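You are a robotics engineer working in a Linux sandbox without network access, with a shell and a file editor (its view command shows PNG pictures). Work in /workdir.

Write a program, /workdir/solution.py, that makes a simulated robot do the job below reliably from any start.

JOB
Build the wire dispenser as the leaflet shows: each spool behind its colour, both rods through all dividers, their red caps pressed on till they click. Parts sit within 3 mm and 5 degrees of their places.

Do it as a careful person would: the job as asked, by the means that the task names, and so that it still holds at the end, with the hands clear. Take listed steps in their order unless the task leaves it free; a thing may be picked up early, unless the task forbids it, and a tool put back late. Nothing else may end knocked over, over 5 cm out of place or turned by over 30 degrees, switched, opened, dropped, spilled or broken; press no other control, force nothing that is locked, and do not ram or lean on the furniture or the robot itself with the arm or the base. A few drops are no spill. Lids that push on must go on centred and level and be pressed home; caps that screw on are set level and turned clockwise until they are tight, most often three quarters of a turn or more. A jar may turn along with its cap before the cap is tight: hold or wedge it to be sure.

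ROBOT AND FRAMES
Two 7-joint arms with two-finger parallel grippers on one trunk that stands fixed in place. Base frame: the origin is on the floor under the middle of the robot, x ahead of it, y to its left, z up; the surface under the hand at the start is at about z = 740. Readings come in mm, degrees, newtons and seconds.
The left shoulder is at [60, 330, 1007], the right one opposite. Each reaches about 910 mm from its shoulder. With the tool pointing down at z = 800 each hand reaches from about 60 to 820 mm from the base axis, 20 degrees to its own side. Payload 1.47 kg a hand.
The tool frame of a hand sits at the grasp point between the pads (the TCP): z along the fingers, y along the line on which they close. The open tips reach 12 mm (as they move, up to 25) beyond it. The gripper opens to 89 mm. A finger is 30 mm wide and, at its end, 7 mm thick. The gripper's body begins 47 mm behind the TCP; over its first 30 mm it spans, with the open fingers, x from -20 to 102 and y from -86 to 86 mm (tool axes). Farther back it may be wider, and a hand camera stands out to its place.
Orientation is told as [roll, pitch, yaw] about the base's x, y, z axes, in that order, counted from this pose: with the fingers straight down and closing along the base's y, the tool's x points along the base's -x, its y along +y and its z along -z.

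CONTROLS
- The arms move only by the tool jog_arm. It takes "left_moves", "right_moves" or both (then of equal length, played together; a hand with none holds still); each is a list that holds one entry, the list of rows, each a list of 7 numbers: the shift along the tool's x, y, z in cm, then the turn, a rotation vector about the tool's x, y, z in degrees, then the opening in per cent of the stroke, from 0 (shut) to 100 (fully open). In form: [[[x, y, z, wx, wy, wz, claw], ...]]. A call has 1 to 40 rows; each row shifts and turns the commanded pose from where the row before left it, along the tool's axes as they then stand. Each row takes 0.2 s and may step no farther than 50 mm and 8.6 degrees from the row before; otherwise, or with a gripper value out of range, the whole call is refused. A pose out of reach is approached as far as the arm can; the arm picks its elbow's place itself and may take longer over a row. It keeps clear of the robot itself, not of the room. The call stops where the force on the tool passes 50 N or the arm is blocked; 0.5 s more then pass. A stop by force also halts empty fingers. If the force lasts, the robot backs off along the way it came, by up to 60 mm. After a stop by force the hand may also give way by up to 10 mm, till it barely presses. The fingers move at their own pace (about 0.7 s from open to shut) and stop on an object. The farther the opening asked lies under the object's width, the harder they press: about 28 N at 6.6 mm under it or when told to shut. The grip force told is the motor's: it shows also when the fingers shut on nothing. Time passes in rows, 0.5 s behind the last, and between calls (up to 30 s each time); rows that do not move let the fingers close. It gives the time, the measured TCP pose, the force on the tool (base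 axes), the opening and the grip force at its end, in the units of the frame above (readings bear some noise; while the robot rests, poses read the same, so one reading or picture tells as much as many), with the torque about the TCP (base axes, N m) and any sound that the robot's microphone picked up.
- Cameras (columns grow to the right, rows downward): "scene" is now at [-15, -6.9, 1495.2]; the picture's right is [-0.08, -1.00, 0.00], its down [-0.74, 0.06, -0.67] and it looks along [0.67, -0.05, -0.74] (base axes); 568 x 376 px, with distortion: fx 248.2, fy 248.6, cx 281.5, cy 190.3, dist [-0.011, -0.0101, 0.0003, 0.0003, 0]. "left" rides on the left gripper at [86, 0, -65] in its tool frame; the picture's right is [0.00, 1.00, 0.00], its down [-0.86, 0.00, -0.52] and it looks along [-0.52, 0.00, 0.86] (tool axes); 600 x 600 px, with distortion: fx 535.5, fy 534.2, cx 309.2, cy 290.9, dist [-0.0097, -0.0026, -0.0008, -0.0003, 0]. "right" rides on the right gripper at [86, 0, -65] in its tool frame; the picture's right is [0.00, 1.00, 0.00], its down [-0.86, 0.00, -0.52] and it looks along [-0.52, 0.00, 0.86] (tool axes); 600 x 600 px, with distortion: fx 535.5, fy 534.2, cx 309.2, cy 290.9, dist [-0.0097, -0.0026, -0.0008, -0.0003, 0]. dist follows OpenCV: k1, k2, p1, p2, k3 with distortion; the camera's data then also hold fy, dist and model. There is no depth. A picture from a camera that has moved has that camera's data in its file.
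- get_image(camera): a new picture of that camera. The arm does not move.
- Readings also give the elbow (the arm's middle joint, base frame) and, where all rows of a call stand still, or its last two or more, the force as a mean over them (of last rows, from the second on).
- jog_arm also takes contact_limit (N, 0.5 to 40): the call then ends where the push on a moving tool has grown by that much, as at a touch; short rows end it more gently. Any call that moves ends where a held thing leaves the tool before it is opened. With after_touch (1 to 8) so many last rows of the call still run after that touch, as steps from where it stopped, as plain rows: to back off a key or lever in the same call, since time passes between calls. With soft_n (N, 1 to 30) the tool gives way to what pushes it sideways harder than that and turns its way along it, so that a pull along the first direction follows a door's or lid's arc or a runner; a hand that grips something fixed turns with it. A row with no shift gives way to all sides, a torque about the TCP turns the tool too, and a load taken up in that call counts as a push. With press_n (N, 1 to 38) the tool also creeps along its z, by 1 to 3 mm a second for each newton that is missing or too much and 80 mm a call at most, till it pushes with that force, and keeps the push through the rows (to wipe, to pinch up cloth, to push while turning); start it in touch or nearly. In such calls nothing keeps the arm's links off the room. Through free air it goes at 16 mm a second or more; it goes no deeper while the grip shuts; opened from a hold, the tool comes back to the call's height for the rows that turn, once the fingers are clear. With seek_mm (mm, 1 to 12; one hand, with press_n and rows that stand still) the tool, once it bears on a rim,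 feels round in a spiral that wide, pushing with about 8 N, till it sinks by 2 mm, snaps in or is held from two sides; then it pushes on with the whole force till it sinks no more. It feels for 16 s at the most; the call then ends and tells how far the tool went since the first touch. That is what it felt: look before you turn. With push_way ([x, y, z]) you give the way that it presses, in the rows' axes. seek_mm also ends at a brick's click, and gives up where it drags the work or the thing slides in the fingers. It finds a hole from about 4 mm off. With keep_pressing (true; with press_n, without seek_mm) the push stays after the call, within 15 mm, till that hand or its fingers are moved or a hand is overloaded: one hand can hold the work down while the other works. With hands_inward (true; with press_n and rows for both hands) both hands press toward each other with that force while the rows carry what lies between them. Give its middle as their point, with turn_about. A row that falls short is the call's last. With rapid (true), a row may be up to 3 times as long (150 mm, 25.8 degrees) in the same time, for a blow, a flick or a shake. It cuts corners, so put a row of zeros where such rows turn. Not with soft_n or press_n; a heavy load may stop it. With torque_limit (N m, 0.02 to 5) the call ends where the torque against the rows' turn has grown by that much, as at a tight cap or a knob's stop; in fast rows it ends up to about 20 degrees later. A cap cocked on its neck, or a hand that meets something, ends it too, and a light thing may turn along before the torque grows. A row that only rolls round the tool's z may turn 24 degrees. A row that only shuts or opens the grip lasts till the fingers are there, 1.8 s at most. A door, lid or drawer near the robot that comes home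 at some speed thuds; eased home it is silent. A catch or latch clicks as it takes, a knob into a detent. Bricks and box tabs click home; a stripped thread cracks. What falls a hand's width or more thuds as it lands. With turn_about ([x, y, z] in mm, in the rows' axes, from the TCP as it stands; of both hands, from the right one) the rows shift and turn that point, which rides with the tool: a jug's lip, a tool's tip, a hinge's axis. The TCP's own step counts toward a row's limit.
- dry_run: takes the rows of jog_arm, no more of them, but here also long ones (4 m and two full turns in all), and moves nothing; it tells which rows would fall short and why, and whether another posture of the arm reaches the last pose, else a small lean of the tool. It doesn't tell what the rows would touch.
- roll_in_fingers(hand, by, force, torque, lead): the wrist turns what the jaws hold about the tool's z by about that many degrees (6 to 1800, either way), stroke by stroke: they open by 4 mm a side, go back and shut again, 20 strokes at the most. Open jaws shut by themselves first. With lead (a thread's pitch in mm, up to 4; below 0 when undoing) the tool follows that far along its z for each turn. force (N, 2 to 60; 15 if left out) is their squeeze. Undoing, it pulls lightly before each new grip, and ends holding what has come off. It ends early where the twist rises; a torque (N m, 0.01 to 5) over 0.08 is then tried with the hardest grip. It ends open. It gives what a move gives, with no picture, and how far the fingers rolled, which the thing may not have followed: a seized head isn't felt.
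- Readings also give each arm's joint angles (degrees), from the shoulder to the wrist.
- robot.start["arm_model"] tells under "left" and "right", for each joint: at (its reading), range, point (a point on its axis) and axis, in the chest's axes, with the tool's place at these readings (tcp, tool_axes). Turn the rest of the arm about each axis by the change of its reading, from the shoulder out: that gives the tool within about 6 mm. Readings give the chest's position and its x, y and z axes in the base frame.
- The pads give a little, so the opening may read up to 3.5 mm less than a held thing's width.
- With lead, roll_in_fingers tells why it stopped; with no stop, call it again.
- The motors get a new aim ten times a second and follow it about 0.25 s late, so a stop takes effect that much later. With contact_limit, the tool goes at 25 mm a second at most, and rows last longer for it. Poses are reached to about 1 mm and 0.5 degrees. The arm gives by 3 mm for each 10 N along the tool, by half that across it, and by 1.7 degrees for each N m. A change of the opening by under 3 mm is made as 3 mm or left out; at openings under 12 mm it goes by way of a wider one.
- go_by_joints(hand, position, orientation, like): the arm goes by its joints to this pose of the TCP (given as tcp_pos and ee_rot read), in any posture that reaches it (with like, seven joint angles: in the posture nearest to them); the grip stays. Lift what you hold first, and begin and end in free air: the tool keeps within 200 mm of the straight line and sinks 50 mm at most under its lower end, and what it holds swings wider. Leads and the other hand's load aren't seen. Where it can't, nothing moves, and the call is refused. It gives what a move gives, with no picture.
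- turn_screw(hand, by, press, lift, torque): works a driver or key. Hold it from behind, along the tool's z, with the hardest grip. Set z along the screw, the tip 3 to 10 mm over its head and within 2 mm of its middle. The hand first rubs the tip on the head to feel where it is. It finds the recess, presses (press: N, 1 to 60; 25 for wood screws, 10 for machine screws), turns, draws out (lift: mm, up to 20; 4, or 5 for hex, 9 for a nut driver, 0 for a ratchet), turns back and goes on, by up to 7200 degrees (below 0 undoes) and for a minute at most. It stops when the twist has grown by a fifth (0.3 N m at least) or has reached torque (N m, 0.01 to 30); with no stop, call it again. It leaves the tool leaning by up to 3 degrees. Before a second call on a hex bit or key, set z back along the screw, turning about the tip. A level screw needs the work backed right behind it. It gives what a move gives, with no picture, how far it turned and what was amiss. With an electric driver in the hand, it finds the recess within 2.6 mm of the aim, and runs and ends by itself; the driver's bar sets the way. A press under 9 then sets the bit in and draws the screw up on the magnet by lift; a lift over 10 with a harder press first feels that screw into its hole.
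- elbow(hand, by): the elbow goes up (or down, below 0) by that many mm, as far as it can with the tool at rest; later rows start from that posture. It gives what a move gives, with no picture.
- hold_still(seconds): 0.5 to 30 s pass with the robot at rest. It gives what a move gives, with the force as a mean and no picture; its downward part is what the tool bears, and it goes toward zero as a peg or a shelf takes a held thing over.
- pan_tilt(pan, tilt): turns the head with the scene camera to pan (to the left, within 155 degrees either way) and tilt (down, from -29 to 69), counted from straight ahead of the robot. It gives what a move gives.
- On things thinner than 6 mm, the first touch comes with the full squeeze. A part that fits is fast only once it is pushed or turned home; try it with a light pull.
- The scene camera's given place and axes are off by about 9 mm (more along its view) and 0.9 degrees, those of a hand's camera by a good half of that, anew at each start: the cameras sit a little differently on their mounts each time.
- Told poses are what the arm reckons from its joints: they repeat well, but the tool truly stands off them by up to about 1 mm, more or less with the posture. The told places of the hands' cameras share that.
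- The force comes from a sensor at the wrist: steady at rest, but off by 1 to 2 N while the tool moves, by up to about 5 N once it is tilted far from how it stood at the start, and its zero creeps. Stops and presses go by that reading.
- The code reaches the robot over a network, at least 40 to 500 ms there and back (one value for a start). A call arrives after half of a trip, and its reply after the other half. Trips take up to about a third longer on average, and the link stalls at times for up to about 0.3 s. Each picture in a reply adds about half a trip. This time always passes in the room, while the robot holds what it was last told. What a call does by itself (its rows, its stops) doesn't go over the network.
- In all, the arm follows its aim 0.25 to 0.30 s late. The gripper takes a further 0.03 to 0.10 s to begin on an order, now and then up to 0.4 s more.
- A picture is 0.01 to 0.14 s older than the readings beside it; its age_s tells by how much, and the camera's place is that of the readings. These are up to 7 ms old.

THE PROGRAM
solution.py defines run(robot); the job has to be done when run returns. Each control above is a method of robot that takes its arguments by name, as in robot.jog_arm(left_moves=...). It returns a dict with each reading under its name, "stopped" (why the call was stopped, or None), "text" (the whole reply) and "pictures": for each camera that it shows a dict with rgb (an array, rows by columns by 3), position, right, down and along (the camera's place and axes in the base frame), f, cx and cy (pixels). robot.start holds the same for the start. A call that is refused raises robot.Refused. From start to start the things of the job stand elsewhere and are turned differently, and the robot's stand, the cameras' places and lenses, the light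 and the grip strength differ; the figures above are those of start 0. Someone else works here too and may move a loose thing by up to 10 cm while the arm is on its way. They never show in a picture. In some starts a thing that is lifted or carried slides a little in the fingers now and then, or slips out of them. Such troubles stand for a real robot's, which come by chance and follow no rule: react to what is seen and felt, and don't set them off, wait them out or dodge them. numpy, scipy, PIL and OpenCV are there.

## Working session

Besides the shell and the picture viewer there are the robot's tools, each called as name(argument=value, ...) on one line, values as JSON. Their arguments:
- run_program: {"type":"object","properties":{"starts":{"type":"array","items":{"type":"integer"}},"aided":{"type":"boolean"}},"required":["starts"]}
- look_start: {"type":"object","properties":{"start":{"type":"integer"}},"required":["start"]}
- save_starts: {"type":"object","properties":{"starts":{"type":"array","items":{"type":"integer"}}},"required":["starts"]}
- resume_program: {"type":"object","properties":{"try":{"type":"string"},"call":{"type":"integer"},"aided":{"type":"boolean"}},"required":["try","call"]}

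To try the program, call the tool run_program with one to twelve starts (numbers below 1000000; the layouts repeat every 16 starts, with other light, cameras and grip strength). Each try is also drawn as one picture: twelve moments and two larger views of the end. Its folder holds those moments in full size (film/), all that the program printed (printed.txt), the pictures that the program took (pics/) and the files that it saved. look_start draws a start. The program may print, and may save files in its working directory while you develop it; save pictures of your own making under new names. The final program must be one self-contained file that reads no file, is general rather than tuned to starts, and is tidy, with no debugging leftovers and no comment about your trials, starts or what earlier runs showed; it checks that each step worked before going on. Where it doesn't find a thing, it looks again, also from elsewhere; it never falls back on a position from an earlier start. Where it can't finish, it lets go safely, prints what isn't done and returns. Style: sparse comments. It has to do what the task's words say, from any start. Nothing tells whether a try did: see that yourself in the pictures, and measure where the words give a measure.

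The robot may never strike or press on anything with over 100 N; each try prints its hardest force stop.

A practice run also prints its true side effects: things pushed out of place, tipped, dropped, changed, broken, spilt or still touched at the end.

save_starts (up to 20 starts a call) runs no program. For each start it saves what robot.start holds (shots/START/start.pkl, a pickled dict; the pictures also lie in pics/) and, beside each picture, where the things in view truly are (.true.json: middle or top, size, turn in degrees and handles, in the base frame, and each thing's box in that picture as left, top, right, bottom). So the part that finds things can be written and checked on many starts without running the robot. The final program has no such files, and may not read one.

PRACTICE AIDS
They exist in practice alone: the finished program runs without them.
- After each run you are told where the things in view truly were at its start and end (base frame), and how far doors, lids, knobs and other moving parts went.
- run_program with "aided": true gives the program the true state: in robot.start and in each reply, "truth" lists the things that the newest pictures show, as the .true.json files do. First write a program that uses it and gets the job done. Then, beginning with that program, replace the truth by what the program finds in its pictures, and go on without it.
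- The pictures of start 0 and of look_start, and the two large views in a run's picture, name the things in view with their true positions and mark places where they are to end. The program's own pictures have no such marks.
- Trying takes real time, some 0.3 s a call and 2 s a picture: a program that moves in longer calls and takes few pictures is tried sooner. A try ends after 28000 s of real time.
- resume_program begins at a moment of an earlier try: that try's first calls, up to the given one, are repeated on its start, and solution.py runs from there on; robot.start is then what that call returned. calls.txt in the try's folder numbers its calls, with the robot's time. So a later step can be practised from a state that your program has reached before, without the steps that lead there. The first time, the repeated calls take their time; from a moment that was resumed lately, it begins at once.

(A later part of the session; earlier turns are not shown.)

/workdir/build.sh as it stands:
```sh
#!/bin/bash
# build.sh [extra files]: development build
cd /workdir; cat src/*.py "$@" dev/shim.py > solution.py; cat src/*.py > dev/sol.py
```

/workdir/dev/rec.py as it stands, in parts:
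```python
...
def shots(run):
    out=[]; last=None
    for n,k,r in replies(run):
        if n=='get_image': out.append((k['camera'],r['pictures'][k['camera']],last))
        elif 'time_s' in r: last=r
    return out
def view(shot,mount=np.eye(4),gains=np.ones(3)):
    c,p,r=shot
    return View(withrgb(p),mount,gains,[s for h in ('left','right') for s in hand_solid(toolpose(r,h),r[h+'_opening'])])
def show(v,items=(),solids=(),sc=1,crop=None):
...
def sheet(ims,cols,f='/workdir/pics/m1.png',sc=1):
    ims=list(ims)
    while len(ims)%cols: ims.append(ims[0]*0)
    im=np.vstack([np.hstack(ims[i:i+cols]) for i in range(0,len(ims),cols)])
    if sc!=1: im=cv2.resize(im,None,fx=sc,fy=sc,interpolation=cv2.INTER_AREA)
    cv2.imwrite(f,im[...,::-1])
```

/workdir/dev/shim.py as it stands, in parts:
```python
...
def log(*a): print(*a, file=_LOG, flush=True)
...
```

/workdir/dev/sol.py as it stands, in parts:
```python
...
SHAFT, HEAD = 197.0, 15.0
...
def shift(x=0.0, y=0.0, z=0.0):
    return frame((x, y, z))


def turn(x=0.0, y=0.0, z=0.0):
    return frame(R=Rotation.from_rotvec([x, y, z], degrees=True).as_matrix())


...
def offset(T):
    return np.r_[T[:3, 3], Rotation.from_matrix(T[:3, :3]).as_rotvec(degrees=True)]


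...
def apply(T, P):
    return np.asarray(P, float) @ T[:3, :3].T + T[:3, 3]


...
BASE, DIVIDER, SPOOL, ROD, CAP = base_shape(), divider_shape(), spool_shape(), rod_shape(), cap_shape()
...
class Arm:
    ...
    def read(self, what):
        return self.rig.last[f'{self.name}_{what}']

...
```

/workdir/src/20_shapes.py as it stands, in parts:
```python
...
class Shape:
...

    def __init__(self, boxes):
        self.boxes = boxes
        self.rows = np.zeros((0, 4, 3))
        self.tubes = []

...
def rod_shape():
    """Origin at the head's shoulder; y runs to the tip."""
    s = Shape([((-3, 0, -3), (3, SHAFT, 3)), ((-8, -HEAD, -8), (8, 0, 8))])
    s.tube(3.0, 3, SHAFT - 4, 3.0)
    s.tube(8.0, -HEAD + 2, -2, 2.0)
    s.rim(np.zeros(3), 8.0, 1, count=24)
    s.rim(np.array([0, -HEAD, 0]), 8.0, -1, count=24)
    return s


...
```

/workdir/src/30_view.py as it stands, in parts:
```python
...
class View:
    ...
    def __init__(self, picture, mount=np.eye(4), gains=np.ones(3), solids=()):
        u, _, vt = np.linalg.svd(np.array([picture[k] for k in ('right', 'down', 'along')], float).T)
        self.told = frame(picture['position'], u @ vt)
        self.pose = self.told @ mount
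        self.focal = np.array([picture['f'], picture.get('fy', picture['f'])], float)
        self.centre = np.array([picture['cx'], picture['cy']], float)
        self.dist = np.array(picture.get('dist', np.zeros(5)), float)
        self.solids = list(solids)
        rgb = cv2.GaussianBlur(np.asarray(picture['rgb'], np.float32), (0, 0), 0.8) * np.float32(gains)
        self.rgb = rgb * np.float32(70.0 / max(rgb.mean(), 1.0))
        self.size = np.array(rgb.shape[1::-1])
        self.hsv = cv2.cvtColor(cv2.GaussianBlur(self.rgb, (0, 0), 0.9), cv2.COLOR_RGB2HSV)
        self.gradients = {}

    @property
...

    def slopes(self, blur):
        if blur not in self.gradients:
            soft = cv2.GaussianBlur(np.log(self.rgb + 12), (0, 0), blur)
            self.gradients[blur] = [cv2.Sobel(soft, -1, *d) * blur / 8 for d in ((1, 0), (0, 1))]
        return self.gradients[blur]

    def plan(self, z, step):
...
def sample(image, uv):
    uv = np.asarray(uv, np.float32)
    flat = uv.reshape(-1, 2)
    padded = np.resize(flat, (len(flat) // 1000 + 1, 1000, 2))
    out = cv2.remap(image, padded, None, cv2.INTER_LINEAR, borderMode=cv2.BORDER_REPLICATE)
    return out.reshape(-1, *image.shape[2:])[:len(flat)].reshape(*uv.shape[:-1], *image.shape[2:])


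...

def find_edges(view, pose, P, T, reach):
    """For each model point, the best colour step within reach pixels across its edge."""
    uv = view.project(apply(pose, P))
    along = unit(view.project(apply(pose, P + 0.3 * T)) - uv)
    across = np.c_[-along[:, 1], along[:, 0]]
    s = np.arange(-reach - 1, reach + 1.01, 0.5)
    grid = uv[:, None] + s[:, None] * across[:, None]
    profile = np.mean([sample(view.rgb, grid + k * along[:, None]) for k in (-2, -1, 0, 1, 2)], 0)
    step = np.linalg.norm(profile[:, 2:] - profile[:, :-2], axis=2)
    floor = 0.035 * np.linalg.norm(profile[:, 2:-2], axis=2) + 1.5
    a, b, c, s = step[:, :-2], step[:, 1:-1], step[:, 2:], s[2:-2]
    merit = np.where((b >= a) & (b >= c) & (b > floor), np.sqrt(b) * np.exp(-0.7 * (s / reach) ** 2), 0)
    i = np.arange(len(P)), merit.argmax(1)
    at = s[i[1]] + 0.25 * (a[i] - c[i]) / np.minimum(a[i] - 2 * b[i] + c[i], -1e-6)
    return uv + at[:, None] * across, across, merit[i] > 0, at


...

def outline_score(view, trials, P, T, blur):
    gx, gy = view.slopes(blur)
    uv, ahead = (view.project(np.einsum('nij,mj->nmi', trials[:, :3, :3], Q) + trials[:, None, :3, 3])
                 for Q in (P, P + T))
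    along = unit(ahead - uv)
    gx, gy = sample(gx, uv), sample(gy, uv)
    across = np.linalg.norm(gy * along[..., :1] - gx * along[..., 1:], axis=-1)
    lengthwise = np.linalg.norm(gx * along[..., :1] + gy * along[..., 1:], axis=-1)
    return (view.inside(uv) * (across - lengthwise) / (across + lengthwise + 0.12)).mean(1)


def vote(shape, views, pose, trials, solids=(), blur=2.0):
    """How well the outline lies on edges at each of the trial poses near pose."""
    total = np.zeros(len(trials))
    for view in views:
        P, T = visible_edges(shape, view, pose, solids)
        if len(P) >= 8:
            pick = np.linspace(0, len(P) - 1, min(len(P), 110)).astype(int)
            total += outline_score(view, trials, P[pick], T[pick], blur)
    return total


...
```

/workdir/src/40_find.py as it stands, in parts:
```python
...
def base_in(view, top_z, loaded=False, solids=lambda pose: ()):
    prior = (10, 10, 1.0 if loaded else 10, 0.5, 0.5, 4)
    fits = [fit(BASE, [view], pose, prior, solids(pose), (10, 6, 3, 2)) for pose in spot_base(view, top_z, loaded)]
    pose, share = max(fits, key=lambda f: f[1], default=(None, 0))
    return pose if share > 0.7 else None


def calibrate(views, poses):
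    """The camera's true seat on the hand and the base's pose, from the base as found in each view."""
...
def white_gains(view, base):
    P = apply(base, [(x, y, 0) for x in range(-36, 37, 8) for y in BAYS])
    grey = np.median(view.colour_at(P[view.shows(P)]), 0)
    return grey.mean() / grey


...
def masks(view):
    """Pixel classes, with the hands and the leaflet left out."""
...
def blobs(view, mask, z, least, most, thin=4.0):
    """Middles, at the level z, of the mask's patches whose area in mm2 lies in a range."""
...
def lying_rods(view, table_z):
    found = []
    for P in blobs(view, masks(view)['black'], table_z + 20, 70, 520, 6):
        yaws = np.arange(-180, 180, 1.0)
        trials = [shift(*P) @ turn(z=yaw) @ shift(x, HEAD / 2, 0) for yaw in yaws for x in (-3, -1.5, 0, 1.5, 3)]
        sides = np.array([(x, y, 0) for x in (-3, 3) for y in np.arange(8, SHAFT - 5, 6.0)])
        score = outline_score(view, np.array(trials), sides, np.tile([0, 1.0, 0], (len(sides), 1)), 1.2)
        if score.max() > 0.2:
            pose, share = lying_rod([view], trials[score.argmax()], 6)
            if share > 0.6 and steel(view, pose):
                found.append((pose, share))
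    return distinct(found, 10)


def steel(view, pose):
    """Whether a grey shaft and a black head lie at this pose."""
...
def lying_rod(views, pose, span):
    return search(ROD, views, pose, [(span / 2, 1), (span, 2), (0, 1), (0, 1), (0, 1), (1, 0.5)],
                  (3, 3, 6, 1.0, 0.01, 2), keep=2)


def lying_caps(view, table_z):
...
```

```bash
cd /workdir && cat src/50_arm.py dev/shim.py dev/rec.py dev/t8.py dev/m1.py dev/mont.py
```

```text
# ---------------------------------------------------------------- arms

class Arm:
    def __init__(self, rig, name):
        self.rig, self.name = rig, name
        self.side = 1 if name == 'left' else -1
        self.aim = self.pose
        self.claw = 0.0 if self.read('grip_force') > 10 else min(self.opening, STROKE)
        # The yaw is kept unwrapped, on the side of the wrist's end stop where the wrist now is.
        guess = self.side * (self.read('joint angles')[6] + 180)
        self.yaw = guess + wrap(heading(self.aim @ DOWN) - guess)
        self.mount, self.gains = np.eye(4), np.ones(3)
        self.base = None

    def read(self, what):
        return self.rig.last[f'{self.name}_{what}']

    @property
    def pose(self):
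        R = Rotation.from_euler('xyz', self.read('ee_rot'), degrees=True).as_matrix()
        return frame(self.read('tcp_pos'), R) @ DOWN

    @property
    def opening(self):
        return self.read('opening')

    @property
    def force(self):
        return np.array(self.read('ft_force'), float)

    def reaches(self, pose, slack=0.0):
        shoulder = np.array([60.0, 330.0 * self.side, 1007.0])
        axis = pose[:3, 2]
        way = pose[:3, 3] - 247 * axis - shoulder
        wrist = way - 76 * unit(way - axis * (way @ axis))
        return np.linalg.norm(wrist) < 636 - slack

    def legs(self, goal, step):
        start, yaw0 = self.aim, self.yaw
        yaw1 = yaw0 + wrap(heading(goal @ DOWN) - yaw0)
        if abs(yaw1 - yaw0) > 30:
            yaw1 = 180 * self.side + wrap(yaw1 - 180)
        tilt0, tilt1 = (offset(turn(z=-yaw) @ T @ DOWN)[3:] for yaw, T in ((yaw0, start), (yaw1, goal)))
        angle = np.hypot(yaw1 - yaw0, np.linalg.norm(tilt1 - tilt0))
        count = int(max(apart(start, goal) / step, angle / 7.5)) + 1
        self.aim, self.yaw = goal, yaw1
        return [shift(*(start[:3, 3] * (1 - t) + goal[:3, 3] * t)) @ turn(z=yaw0 * (1 - t) + yaw1 * t)
                @ turn(*(tilt0 * (1 - t) + tilt1 * t)) @ DOWN for t in np.arange(1, count + 1) / count]

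    def move(self, *goals, opening=None, step=42.0, touch=None, rest=2):
        """Straight legs through the goals. Returns whether the hand got there without a stop."""
        if opening is not None:
            self.claw = opening
        path = [self.aim]
        for goal in goals:
            path += self.legs(goal, step)
        path += [self.aim] * rest
        moves = [offset(inv(a) @ b) for a, b in zip(path, path[1:])]
        rows = [[*map(float, m[:3] / 10), *map(float, m[3:]), float(self.claw / STROKE * 100)] for m in moves]
        limit = {'contact_limit': touch} if touch else {}
        for first in range(0, len(rows), 40):
            reply = self.rig.call('jog_arm', **{f'{self.name}_moves': [rows[first:first + 40]]}, **limit)
            if reply['stopped'] or 'out of reach' in reply['text']:
                self.resume(path[first:first + 41], "row's line" in (reply['stopped'] or ''))
                return False
        lag = offset(inv(self.aim) @ self.pose)
        if np.linalg.norm(self.force) < 3.5 and rest:
            self.aim = self.aim @ nudge(0.25 * lag)
        return True

    def resume(self, path, on_line):
        here = self.pose
        nearest = min(range(1, len(path)), key=lambda i: apart(path[i], here) + apart(path[i - 1], here)
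                      - apart(path[i], path[i - 1]) + np.linalg.norm(offset(inv(path[i]) @ here)[3:]))
        a, b = path[nearest - 1], path[nearest]
        self.aim = here
        if on_line and apart(a, b) > 0.01:
            way = unit(b[:3, 3] - a[:3, 3])
            self.aim = frame(a[:3, 3] + way * (way @ (here[:3, 3] - a[:3, 3])), b[:3, :3])
        guess = self.side * (self.read('joint angles')[6] + 180)
        self.yaw = guess + wrap(heading(self.aim @ DOWN) - guess)

    def go(self, *goals, **options):
        if not self.move(*goals, **options):
            raise Trouble(f'the {self.name} hand did not get where it was sent')

    def grip(self, opening):
        self.move(opening=opening, rest=3)

    def travel(self, goal, clear_z, opening=None):
        """Up to clear_z, across, and down to the goal."""
        up, over = self.aim.copy(), goal.copy()
        up[2, 3], over[2, 3] = max(up[2, 3], clear_z), max(over[2, 3], clear_z)
        self.go(*([up] if apart(up, self.aim) > 1 else []), over, goal, opening=opening)

    def look(self):
        picture = self.rig.robot.get_image(camera=self.name)['pictures'][self.name]
        solids = [s for arm in self.rig.arms for s in hand_solid(arm.pose, arm.opening)]
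        return View(picture, self.mount, self.gains, solids)

    def viewpoint(self, target, distance, yaw=180.0, slant=0.0, roll=0.0):
        """The tool pose whose camera looks at target; slant 0 is straight down, more looks past the fingers."""
        R = turn(z=yaw) @ turn(x=roll) @ tool(0, 31 - slant)
        eye = np.array([86.0, 0, -65]) + distance * np.array([-0.517, 0, 0.856])
        return shift(*(np.asarray(target) - R[:3, :3] @ eye)) @ R


class Rig:
    def __init__(self, robot):
        self.robot, self.last = robot, robot.start
        self.arms = []
        self.arms = [Arm(self, 'left'), Arm(self, 'right')]

    def call(self, name, **arguments):
        self.last = getattr(self.robot, name)(**arguments)
        return self.last


# ---- development shim
import pickle as _pk, time as _time
_LOG = open('log.txt', 'w')
np.set_printoptions(precision=2, suppress=True, linewidth=170)
def log(*a): print(*a, file=_LOG, flush=True)
class _Rec:
    def __init__(s, robot):
        s._r = robot; s.start = robot.start; s.Refused = robot.Refused; s.n = 0; s.pics = 0
        s._f = open('replies.pkl', 'wb'); s._dump('start', {}, robot.start)
    def _dump(s, name, kw, r):
        r = dict(r)
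        if r.get('pictures'): r['pictures'] = {c: {k: v for k, v in p.items() if k != 'rgb'} for c, p in r['pictures'].items()}
        _pk.dump((name, kw, r), s._f); s._f.flush()
    def __getattr__(s, name):
        def f(**kw):
            r = getattr(s._r, name)(**kw); s.n += 1; s._dump(name, kw, r)
            if name == 'get_image':
                s.pics += 1; log(f'  #{s.n} pic {s.pics}', kw['camera'])
            elif 'time_s' in r:
                for h in ('left', 'right'):
                    if h + '_moves' in kw or kw.get('hand') == h:
                        ex = [l for l in r['text'].split('\n') if not l.startswith(('left_', 'right_', 'chest', 'head', 'time_s', 'stops so')) and 'joints allow' not in l]
                        log(f'  #{s.n} {h[0]}', r[h+'_tcp_pos'], r[h+'_ee_rot'], 'F', r[h+'_ft_force'], 'op', r[h+'_opening'], r[h+'_grip_force'], 'elb', [int(x) for x in r[h+'_elbow']], 'j7', int(r[h+'_joint angles'][6]), 't', r['time_s'], ' | '.join(ex)[:230])
            return r
        return f
_run = run
def run(robot):
    try: _run(_Rec(robot))
    except Exception:
        import traceback; log(traceback.format_exc()); raise
import pickle, glob, json, cv2, numpy as np
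import sol
from sol import *
np.set_printoptions(precision=2, suppress=True, linewidth=170)
def replies(run):
    out=[]; f=open(f'/workdir/runs/{run}/replies.pkl','rb')
    while True:
        try: out.append(pickle.load(f))
        except EOFError: break
    files=[x for x in sorted(glob.glob(f'/workdir/runs/{run}/pics/*.png'), key=lambda s:int(s.split('/')[-1].split('_')[0])) if '/000_' not in x]
    pics=[r for n,k,r in out if n=='get_image']
    for r,fn in zip(pics, files[len(files)-len(pics):]):
        for p in r['pictures'].values(): p['file']=fn
    return out
def withrgb(p):
    p=dict(p); p['rgb']=cv2.imread(p['file'])[...,::-1].copy(); return p
def toolpose(r,h): return frame(r[h+'_tcp_pos'],Rotation.from_euler('xyz',r[h+'_ee_rot'],degrees=True).as_matrix())@DOWN
def shots(run):
    out=[]; last=None
    for n,k,r in replies(run):
        if n=='get_image': out.append((k['camera'],r['pictures'][k['camera']],last))
        elif 'time_s' in r: last=r
    return out
def view(shot,mount=np.eye(4),gains=np.ones(3)):
    c,p,r=shot
    return View(withrgb(p),mount,gains,[s for h in ('left','right') for s in hand_solid(toolpose(r,h),r[h+'_opening'])])
def show(v,items=(),solids=(),sc=1,crop=None):
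    im=(np.clip(v.rgb/np.percentile(v.rgb,99.5),0,1)**0.75*255).astype(np.uint8)
    im=cv2.resize(im,None,fx=sc,fy=sc,interpolation=cv2.INTER_CUBIC)
    for shape,pose in items:
        P,T=visible_edges(shape,v,pose,solids)
        if not len(P): continue
        _,_,found,at=find_edges(v,pose,P,T,3)
        for q,ok in zip(v.project(apply(pose,P)),found&(abs(at)<1.3)):
            x,y=np.round((q+.5)*sc-.5).astype(int); im[y:y+2,x:x+2]=(0,255,0) if ok else (255,0,255)
    if crop is not None:
        c=(v.project(crop[0])*sc).astype(int); h=crop[1]; im=cv2.copyMakeBorder(im,h,h,h,h,0); c=np.clip(c,0,600*sc); im=im[c[1]:c[1]+2*h,c[0]:c[0]+2*h]
    return im
def sheet(ims,cols,f='/workdir/pics/m1.png',sc=1):
    ims=list(ims)
    while len(ims)%cols: ims.append(ims[0]*0)
    im=np.vstack([np.hstack(ims[i:i+cols]) for i in range(0,len(ims),cols)])
    if sc!=1: im=cv2.resize(im,None,fx=sc,fy=sc,interpolation=cv2.INTER_AREA)
    cv2.imwrite(f,im[...,::-1])
from rec import *
import time
for run in ('007_start0','007_start3','007_start6'):
    S=shots(run); M={}; G={}
    for c,ids in (('left',range(2,9)),('right',range(11,17))):
        V=[view(S[i]) for i in ids]; t=time.time()
        ps=[base_in(v,762) for v in V]
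        m,b=calibrate(V,ps); M[c]=m; G[c]=white_gains(V[1],b)
        print(run,c,offset(m),offset(b),G[c],tag_colours(view(S[ids[1]],m,G[c]),b),round(time.time()-t,1))
    for i in (0,1,2,9,10,17,18):
        v=view(S[i],M[S[i][0]],G[S[i][0]]); out=[]
        for f in (upright_dividers,rolling_spools,lying_rods,lying_caps):
            t=time.time(); r=f(v,740)
            if r: print('  ',i,f.__name__,round(time.time()-t,1),' '.join('(%.0f %.0f %.0f %.0f° %.2f%s)'%(*x[0][:3,3],heading(x[0]),x[1],' '+x[2] if len(x)>2 else '') for x in sorted(r,key=lambda x:x[0][1,3])))
def run(robot):
    rig = Rig(robot); L, R = rig.arms
    for a in rig.arms:
        a.go(shift(430, 270 * a.side, 1020) @ frame(R=a.aim[:3, :3]))
    for a in rig.arms:
        a.go(shift(430, 270 * a.side, 1020) @ tool(180, 15), opening=STROKE)
    L.go(L.viewpoint((620, 260, 760), 420)); L.look()
    R.go(R.viewpoint((620, -330, 760), 420)); R.look()
    L.go(L.viewpoint((600, -30, 760), 420)); v = L.look()
    c = spot_base(v, 762, False)
    base, share = max((fit(BASE, [v], p, (10,10,8,.7,.7,4)) for p in c), key=lambda f: f[1]); log(offset(base), share)
    base = level(base); base[2, 3] = 762
    for a in rig.arms:
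        views = []
        for yaw, slant, roll, d in ((180, 0, 0, 270), (180, 32, 0, 230), (115, 12, 0, 260), (180, 10, 22, 250), (245, 12, 0, 260), (180, -18, 0, 260)):
            a.go(a.viewpoint(base[:3, 3], d, yaw if a is L else -yaw, slant, -roll * a.side)); views.append(a.look())
        out = calibrate(views, a.mount, base)
        a.mount, a.base = out
        log('mount', offset(a.mount), 'base', offset(a.base), [round(support(BASE, [v], a.base), 2) for v in views])
        B = a.base
        for p, d in ([((110, 300, 40), 330), ((-63, 270, 0), 180)] if a is L else [((111, -290, 10), 330), ((-70, -285, 0), 280)]):
            a.travel(a.viewpoint(apply(B, p), d, 180, 5), 900); a.look()
        a.travel(shift(430, 270 * a.side, 1020) @ tool(180, 15), 950)
import sys,cv2,numpy as np
# usage: mont.py out cols scale files...   (hand pictures are turned upright)
out,cols,sc=sys.argv[1],int(sys.argv[2]),float(sys.argv[3])
ims=[]
for f in sys.argv[4:]:
    im=cv2.imread(f)
    if im.shape[0]==600 and im.shape[1]==600: im=im[::-1,::-1].copy()
    g=np.percentile(im,99.5); im=(np.clip(im/g,0,1)**0.75*255).astype(np.uint8)
    im=cv2.resize(im,None,fx=sc,fy=sc,interpolation=cv2.INTER_CUBIC if sc>1 else cv2.INTER_AREA)
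    cv2.putText(im,f.split('/')[-1],(4,14),0,0.45,(0,255,255),1)
    ims.append(im)
H=max(i.shape[0] for i in ims);W=max(i.shape[1] for i in ims)
ims=[cv2.copyMakeBorder(i,0,H-i.shape[0],0,W-i.shape[1],0) for i in ims]
while len(ims)%cols: ims.append(ims[0]*0)
cv2.imwrite(out,np.vstack([np.hstack(ims[i:i+cols]) for i in range(0,len(ims),cols)]))
```

View /workdir/start0/pics/000_scene.png

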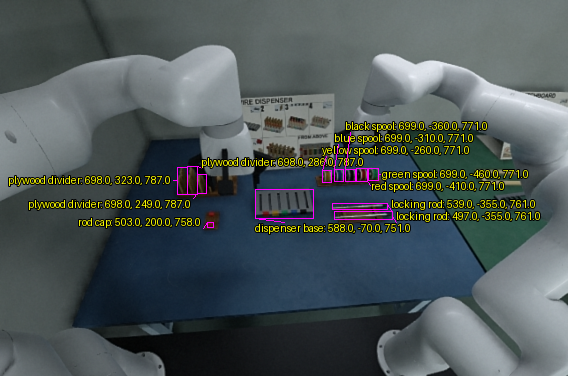

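```bash
cd /workdir && ls runs/007_start0 runs/007_start0/pics shots/0 shots/0/pics && cat shots/0/pics/000_scene.true.json | python3 -c "
import json,sys
d=json.load(sys.stdin)
for t in (d if isinstance(d,list) else d.get('things',d)): print(t)
" | cut -c1-260; cd dev && cat > t9.py <<'E'
from rec import *
S=shots('007_start0')
sheet([show(view(S[i])) for i in (0,1,2,9,17,18)],3,sc=0.85)
E
python3 t9.py
```

```text
runs/007_start0:
calls.txt
film
film.png
log.txt
pics
printed.txt
replies.pkl
solution.py

runs/007_start0/pics:
000_left.json
000_left.png
000_right.json
000_right.png
000_scene.json
000_scene.png
008_left.json
008_left.png
010_right.json
010_right.png
013_left.json
013_left.png
015_left.json
015_left.png
018_left.json
018_left.png
020_left.json
020_left.png
023_left.json
023_left.png
025_left.json
025_left.png
028_left.json
028_left.png
030_left.json
030_left.png
033_left.json
033_left.png
037_right.json
037_right.png
039_right.json
039_right.png
042_right.json
042_right.png
044_right.json
044_right.png
047_right.json
047_right.png
049_right.json
049_right.png
052_right.json
052_right.png
054_right.json
054_right.png

shots/0:
pics
start.pkl

shots/0/pics:
000_left.json
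000_left.png
000_left.true.json
000_right.json
000_right.png
000_right.true.json
000_scene.json
000_scene.png
000_scene.true.json
{'name': 'plywood divider', 'centre': [698.0, 323.0, 787.0], 'size': [8.0, 84.0, 82.0], 'yaw': -90.0, 'tilt': 0, 'foot_top_z': [746.0, 828.0], 'box': [177, 167, 187, 194]}
{'name': 'plywood divider', 'centre': [698.0, 286.0, 787.0], 'size': [8.0, 84.0, 82.0], 'yaw': -90.0, 'tilt': 0, 'foot_top_z': [746.0, 828.0], 'box': [187, 166, 197, 194]}
{'name': 'plywood divider', 'centre': [698.0, 249.0, 787.0], 'size': [8.0, 84.0, 82.0], 'yaw': -90.0, 'tilt': 0, 'foot_top_z': [746.0, 828.0], 'box': [197, 174, 206, 193]}
{'name': 'plywood divider', 'centre': [698.0, 211.0, 787.0], 'size': [8.0, 84.0, 82.0], 'yaw': -90.0, 'tilt': 0, 'foot_top_z': [746.0, 828.0]}
{'name': 'plywood divider', 'centre': [698.0, 174.0, 787.0], 'size': [8.0, 84.0, 82.0], 'yaw': -90.0, 'tilt': 0, 'foot_top_z': [746.0, 828.0]}
{'name': 'plywood divider', 'centre': [698.0, 137.0, 787.0], 'size': [8.0, 84.0, 82.0], 'yaw': -90.0, 'tilt': 0, 'foot_top_z': [746.0, 828.0]}
{'name': 'red spool', 'centre': [699.0, -410.0, 771.0], 'size': [50.0, 50.0, 34.0], 'yaw': 180.0, 'tilt': 90, 'foot_top_z': [745.0, 797.0], 'box': [356, 168, 367, 181]}
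{'name': 'yellow spool', 'centre': [699.0, -260.0, 771.0], 'size': [50.0, 50.0, 34.0], 'yaw': -180.0, 'tilt': 90, 'foot_top_z': [745.0, 797.0], 'box': [322, 170, 331, 182]}
{'name': 'green spool', 'centre': [699.0, -460.0, 771.0], 'size': [50.0, 50.0, 34.0], 'yaw': -180.0, 'tilt': 90, 'foot_top_z': [745.0, 797.0], 'box': [368, 168, 378, 180]}
{'name': 'blue spool', 'centre': [699.0, -310.0, 771.0], 'size': [50.0, 50.0, 34.0], 'yaw': -180.0, 'tilt': 90, 'foot_top_z': [745.0, 797.0], 'box': [334, 169, 343, 181]}
{'name': 'black spool', 'centre': [699.0, -360.0, 771.0], 'size': [50.0, 50.0, 34.0], 'yaw': 180.0, 'tilt': 90, 'foot_top_z': [745.0, 797.0], 'box': [345, 169, 355, 181]}
{'name': 'locking rod', 'centre': [497.0, -355.0, 761.0], 'size': [16.0, 16.0, 212.0], 'yaw': 0.0, 'tilt': 90, 'foot_top_z': [751.0, 771.0], 'box': [334, 211, 392, 219]}
{'name': 'locking rod', 'centre': [539.0, -355.0, 761.0], 'size': [16.0, 16.0, 212.0], 'yaw': -180.0, 'tilt': 90, 'foot_top_z': [751.0, 771.0], 'box': [332, 203, 387, 209]}
{'name': 'rod cap', 'centre': [503.0, 200.0, 758.0], 'size': [16.0, 16.0, 17.0], 'yaw': -173.0, 'tilt': 87, 'foot_top_z': [747.0, 768.0], 'box': [207, 222, 213, 227]}
{'name': 'rod cap', 'centre': [547.0, 200.0, 758.0], 'size': [16.0, 16.0, 17.0], 'yaw': -173.0, 'tilt': 87, 'foot_top_z': [747.0, 768.0]}
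{'name': 'dispenser base', 'centre': [588.0, -70.0, 751.0], 'size': [216.0, 116.0, 22.0], 'yaw': -90.0, 'tilt': 0, 'foot_top_z': [740.0, 762.0], 'box': [255, 189, 313, 218]}
```

View /workdir/pics/m1.png

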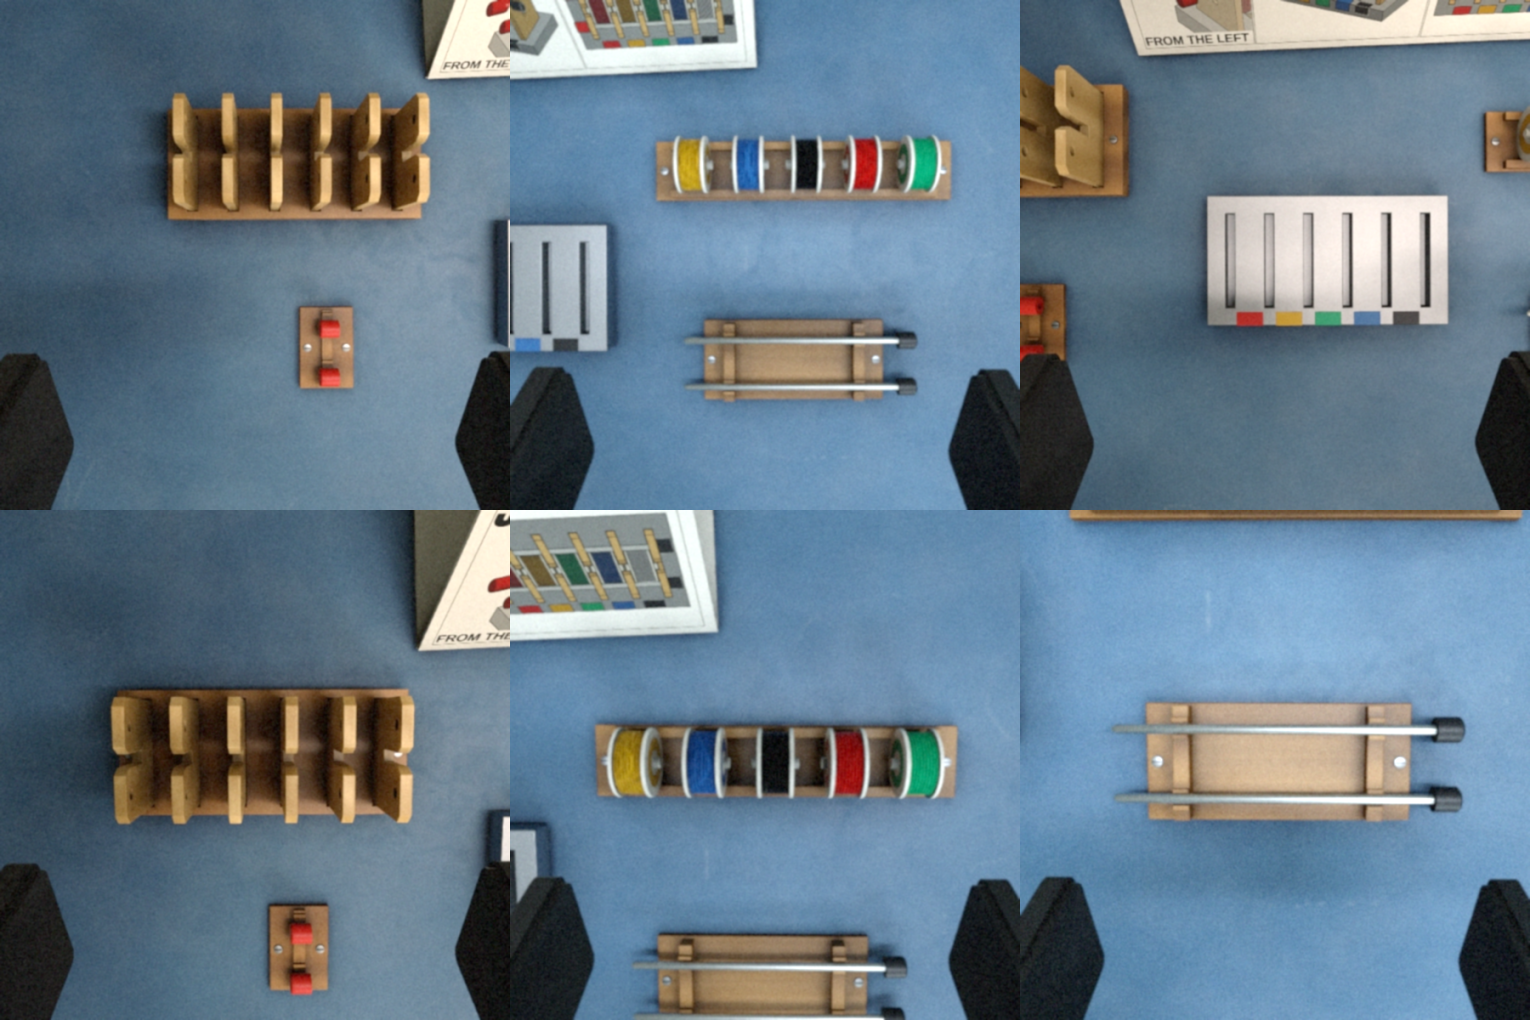

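```bash
cd /workdir/dev && cat > cal.py <<'E'
from rec import *
import os
def cal(run):
    fn=f'/workdir/dev/cal_{run}.pkl'
    if os.path.exists(fn): return pickle.load(open(fn,'rb'))
    S=shots(run); M={}; G={}; B={}
    for c,ids in (('left',range(2,9)),('right',range(11,17))):
        V=[view(S[i]) for i in ids]
        ps=[base_in(v,762) for v in V]
        ok=[i for i,p in enumerate(ps) if p is not None]
        m,b=calibrate([V[i] for i in ok],[ps[i] for i in ok]); M[c]=m; G[c]=white_gains(V[1],b); B[c]=b
    pickle.dump((M,G,B),open(fn,'wb')); return M,G,B
def cview(run,i):
    M,G,B=cal(run); S=shots(run); return view(S[i],M[S[i][0]],G[S[i][0]])
E
cat > t10.py <<'E'
from cal import *
ims=[]
for run in ('007_start0','007_start3','007_start6'):
  for i in (1,18):
    v=cview(run,i); m=masks(v)
    b=blobs(v,m['black'],760,70,520,6)
    print(run,i,[p.round() for p in b])
    items=[]
    for P in b:
        yaws = np.arange(-180, 180, 1.0)
        trials = [shift(*P) @ turn(z=yaw) @ shift(x, HEAD / 2, 0) for yaw in yaws for x in (-3, -1.5, 0, 1.5, 3)]
        sides = np.array([(x, y, 0) for x in (-3, 3) for y in np.arange(8, SHAFT - 5, 6.0)])
        score = outline_score(v, np.array(trials), sides, np.tile([0, 1.0, 0], (len(sides), 1)), 1.2)
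        pose, share = lying_rod([v], trials[score.argmax()], 6)
        print('   ',round(score.max(),2),offset(pose),share,steel(v,pose)); items.append((ROD,pose))
    im=show(v,items); im[m['black']]//=2; im[m['black'],0]=200
    ims.append(im)
sheet(ims,3,sc=0.85)
E
python3 t10.py
```

```text
007_start0 1 []
007_start0 18 []
007_start3 1 [array([584., -86., 760.]), array([ 551., -403.,  760.])]
    0.18 [ 583.62  -97.46  760.91    0.     -0.11 -177.51] 0.4140127388535032 False
    0.47 [ 547.77 -396.23  759.64    0.2     0.      0.5 ] 0.7098765432098766 True
007_start3 18 []
007_start6 1 [array([ 545., -353.,  760.]), array([ 503., -352.,  760.])]
    0.49 [ 544.42 -346.4   754.92   -0.32   -0.      0.37] 0.6190476190476191 False
    0.6 [ 502.08 -346.42  757.83   -0.36   -0.      0.47] 0.8571428571428571 False
007_start6 18 []
```

View /workdir/pics/m1.png

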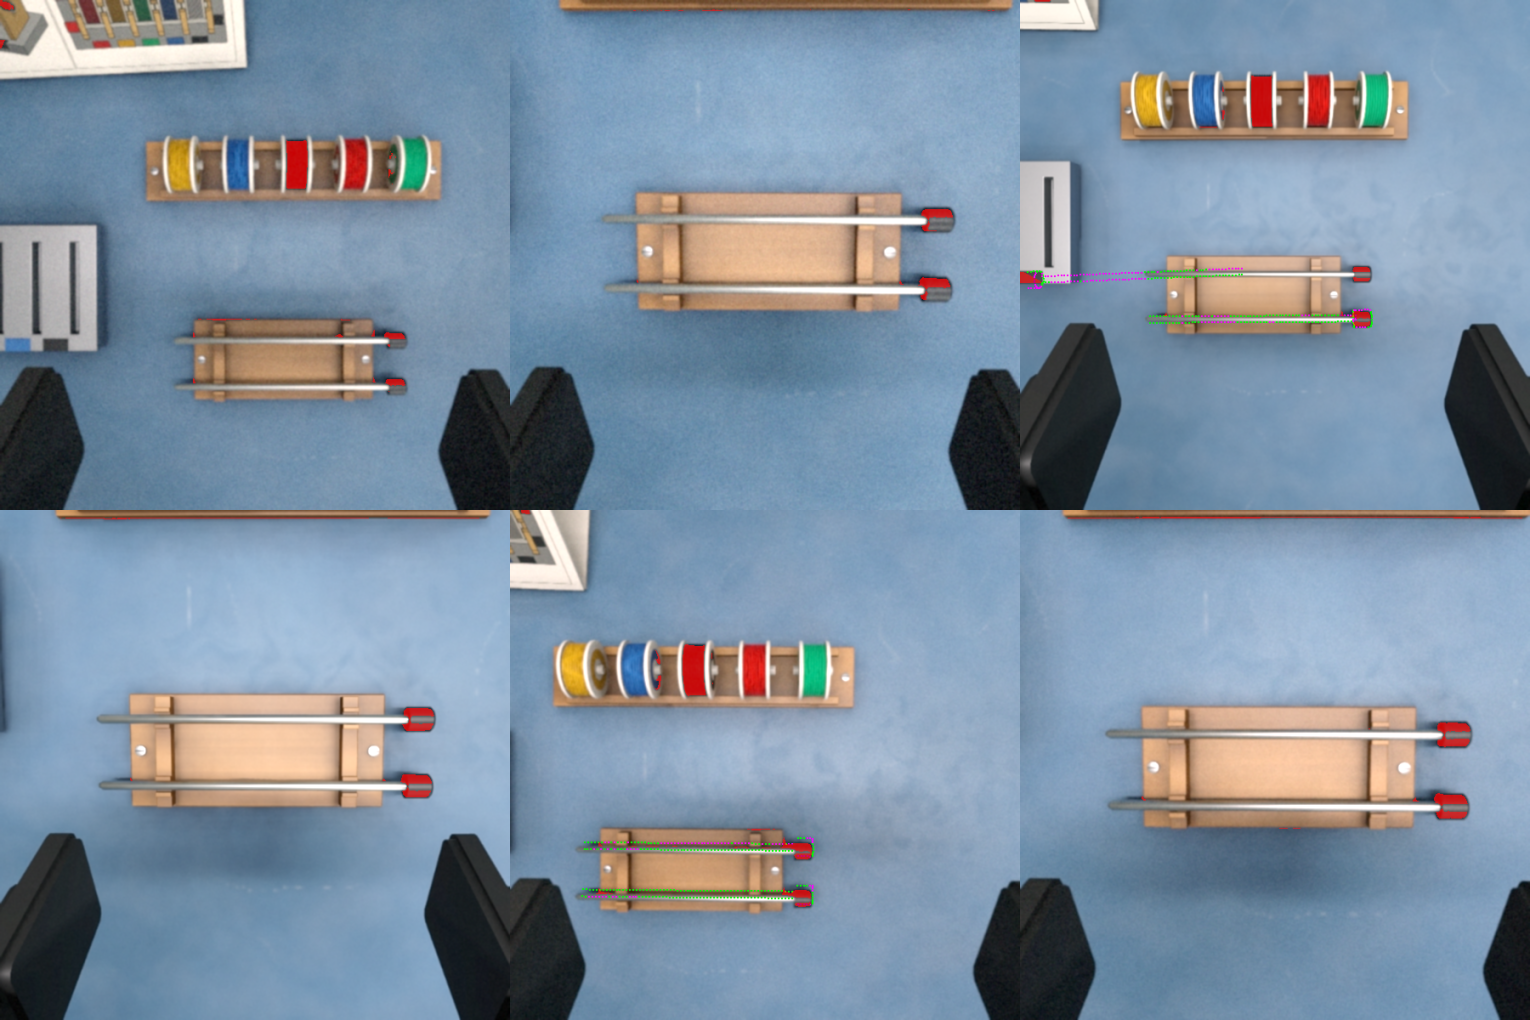

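```bash
cd /workdir && cat dev/e4.py; python3 - <<'E'
import re
p='/workdir/src/30_view.py'; s=open(p).read()
s=s.replace("""        self.gradients = {}
""","""        # Highlights on steel leave the tint alone, so shiny parts are outlined in it.
        self.tint = 2.5 * (self.rgb - 0.92 * self.rgb.mean(2, keepdims=True))
        self.gradients = {}
""")
s=s.replace("""    def slopes(self, blur):
        if blur not in self.gradients:
            soft = cv2.GaussianBlur(np.log(self.rgb + 12), (0, 0), blur)
            self.gradients[blur] = [cv2.Sobel(soft, -1, *d) * blur / 8 for d in ((1, 0), (0, 1))]
        return self.gradients[blur]
""","""    def slopes(self, blur, shiny):
        if (blur, shiny) not in self.gradients:
            soft = cv2.GaussianBlur(self.tint / 80 if shiny else np.log(self.rgb + 12), (0, 0), blur)
            self.gradients[blur, shiny] = [cv2.Sobel(soft, -1, *d) * blur / 8 for d in ((1, 0), (0, 1))]
        return self.gradients[blur, shiny]
""")
s=s.replace("def find_edges(view, pose, P, T, reach):","def find_edges(shape, view, pose, P, T, reach):")
s=s.replace("""    profile = np.mean([sample(view.rgb, grid + k * along[:, None]) for k in (-2, -1, 0, 1, 2)], 0)
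""","""    image = view.tint if shape.shiny else view.rgb
    profile = np.mean([sample(image, grid + k * along[:, None]) for k in (-2, -1, 0, 1, 2)], 0)
""")
s=s.replace("floor = 0.035 * np.linalg.norm(profile[:, 2:-2], axis=2) + 1.5","floor = 0.035 * np.linalg.norm(profile[:, 2:-2], axis=2) + (3.0 if shape.shiny else 1.5)")
s=s.replace("find_edges(view, pose, P, T,","find_edges(shape, view, pose, P, T,")
s=s.replace("def outline_score(view, trials, P, T, blur):\n    gx, gy = view.slopes(blur)","def outline_score(shape, view, trials, P, T, blur):\n    gx, gy = view.slopes(blur, shape.shiny)")
s=s.replace("outline_score(view, trials, P[pick]","outline_score(shape, view, trials, P[pick]")
open(p,'w').write(s)
p='/workdir/src/20_shapes.py'; s=open(p).read()
s=s.replace("""    def __init__(self, boxes):
        self.boxes = boxes
""","""    def __init__(self, boxes, shiny=False):
        self.boxes, self.shiny = boxes, shiny
""")
s=s.replace("((-8, -HEAD, -8), (8, 0, 8))])","((-8, -HEAD, -8), (8, 0, 8))], shiny=True)")
open(p,'w').write(s)
p='/workdir/src/40_find.py'; s=open(p).read()
s=s.replace("outline_score(view, np.array","outline_score(ROD, view, np.array")
s=s.replace("""        'wood':""","""        'grey': (saturation < 0.55 * level_s) & (value < 0.85 * level_v) | (saturation * value < 0.09 * level_v),
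        'wood':""")
s=s.replace("blobs(view, masks(view)['black'], table_z + 20, 70, 520, 6)","blobs(view, masks(view)['grey'], table_z + 20, 110, 520, 10)")
open(p,'w').write(s)
E
sed -i 's/find_edges(v,pose/find_edges(shape,v,pose/' dev/rec.py; ./build.sh; cd dev; sed -i "s/m\['black'\],760,70,520,6/m['grey'],760,110,520,10/; s/outline_score(v,/outline_score(ROD,v,/; s/im\[m\['black'\]\]\/\/=2; im\[m\['black'\],0\]=200/im[m['grey'],0]=200/" t10.py; python3 t10.py
```

```text
def run(robot):
    b = Bot(robot)
    b.go('left', [698, 137, 900], rpy(), 25)
    b.go('left', [698, 137, 832], rpy(), 25)
    b.go('left', None, None, 0)
    b.go('left', [698, 137, 870], step=10)
    for dx, dy, yaw in [(0,0,0),(0,.7,0),(0,1.2,0),(0,2,0),(0,-.7,0),(0,-1.2,0),(0,-2,0),(.7,0,0),(1.2,0,0),(2,0,0),(-.7,0,0),(-1.2,0,0),(-2,0,0),(0,0,1),(0,0,2),(0,0,-1),(0,0,0)]:
        log('--', dx, dy, yaw)
        b.go('left', [588+dx, 17.5+dy, 870], rpy(0,0,yaw), quiet=True)
        b.go('left', [588+dx, 17.5+dy, 851], step=6)
        b.go('left', [588+dx, 17.5+dy, 838], step=1.5, contact_limit=6, rest=0)
        if b.last['stopped']: b.extra()
        b.go('left', [588+dx, 17.5+dy, 856], step=5, quiet=True)
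    b.go('left', [588, 17.5, 828], step=1.5, contact_limit=8, rest=0)
    b.go('left', b.cmd['left'][0]+[0,0,1.5])
    b.look('left')
    for i in range(6):
        b.go('left', b.cmd['left'][0]+[-1,0,0])
    b.look('left')
007_start0 1 [array([ 539., -452.,  760.]), array([ 497., -452.,  760.])]
    0.47 [ 539.23 -444.89  757.57    0.22   -0.     -0.05] 0.8176470588235294 True
    0.49 [ 495.11 -446.06  754.27   -0.3    -0.      0.22] 0.8647058823529412 True
007_start0 18 [array([ 539., -453.,  760.]), array([ 497., -453.,  760.])]
    0.51 [ 539.19 -447.09  752.48   -0.03    0.     -0.01] 0.8596491228070176 True
    0.46 [ 495.32 -446.89  753.07   -0.35   -0.      0.24] 0.6982248520710059 True
007_start3 1 [array([ 589., -403.,  760.]), array([ 546., -403.,  760.])]
    0.53 [ 589.32 -396.28  757.81    0.01    0.      0.05] 0.9119496855345912 True
    0.53 [ 546.24 -396.3   758.31   -0.13   -0.      0.23] 0.8679245283018868 True
007_start3 18 [array([ 589., -403.,  760.]), array([ 546., -404.,  760.])]
    0.54 [ 589.44 -397.45  755.21   -0.25   -0.      0.06] 0.9239766081871345 True
    0.51 [ 545.94 -397.38  755.44   -0.41   -0.      0.32] 0.6369047619047619 True
007_start6 1 [array([829., -88., 760.]), array([ 542., -351.,  760.]), array([ 500., -352.,  760.])]
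    0.06 [826.84 -86.96 757.5   -0.04  -0.06 108.88] 0.2246376811594203 False
    0.47 [ 542.67 -344.86  764.96    0.24    0.      0.16] 0.8299319727891157 True
    0.46 [ 497.09 -346.01  755.67   -0.18   -0.      0.44] 0.7619047619047619 True
007_start6 18 [array([ 541., -354.,  760.]), array([ 498., -354.,  760.])]
    0.55 [ 541.39 -347.24  754.19   -0.54   -0.      0.32] 0.8947368421052632 True
    0.43 [ 496.73 -348.7   750.79   -0.83   -0.      0.61] 0.6764705882352942 True
```

View /workdir/pics/m1.png

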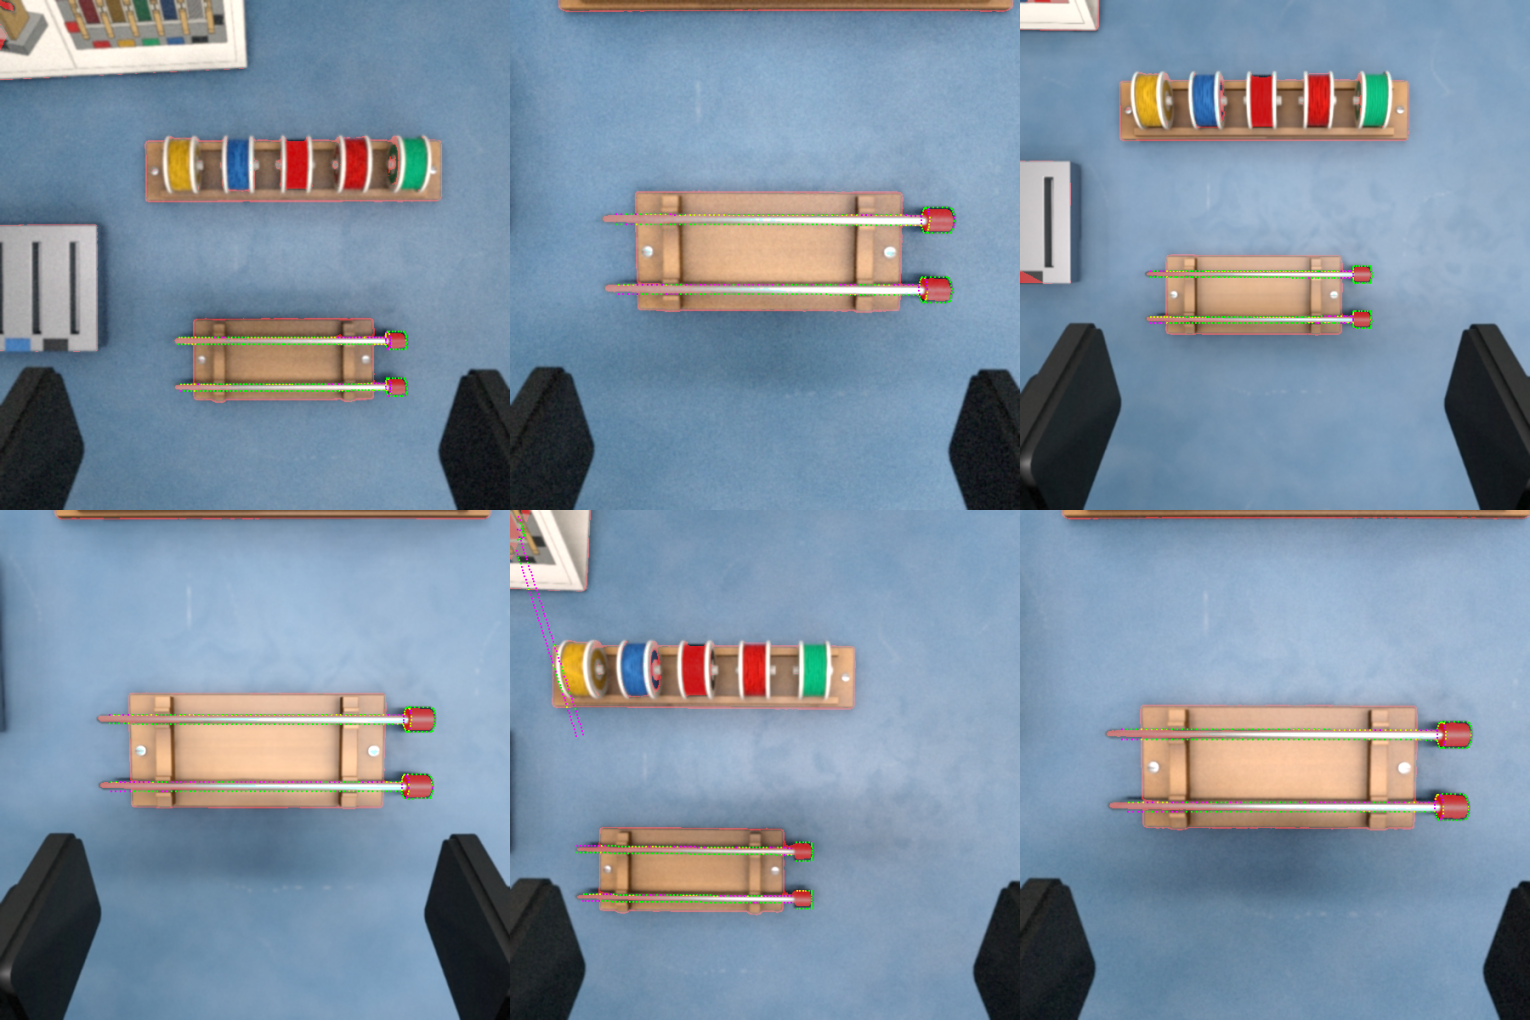

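```bash
cd /workdir/dev && cat > t11.py <<'E'
from cal import *
ims=[]
v=cview('007_start3',18); M,G,B=cal('007_start3')
d=B['right'][:3,3]-(638,-20,762); print(d)
for x in (547,589):
    pose=shift(x+d[0],-395.0+d[1],761+d[2])
    ims.append(show(v,[(ROD,pose)],sc=5,crop=(apply(pose,(0,10,0)),200)))
ims.append(show(v,[(ROD,pose)],sc=5,crop=(apply(pose,(0,185,0)),200)))
for r in ('007_start0','007_start3','007_start6'):
    v=cview(r,10); c=lying_caps(v,740); print([offset(x[0]) for x in c])
    ims.append(show(v,[],sc=2,crop=((c[0][0][:3,3]+c[1][0][:3,3])/2,200)))
sheet(ims,3)
E
python3 t11.py
```

```text
[ 0.07 -0.6   0.17]
[array([547.12, 199.35, 754.79,   0.41,  -0.  ,  -0.36]), array([502.56, 199.63, 755.71,   1.88,  -0.  ,  -0.41])]
[array([598.1 , 248.81, 755.13,   0.58,  -0.  ,  -0.74]), array([553.23, 248.97, 754.98,   1.02,  -0.  ,  -0.49])]
[array([547.87, 299.45, 754.21,   0.48,  -0.  ,  -0.42]), array([502.93, 299.49, 754.37,   1.07,   0.  ,   0.92])]
```

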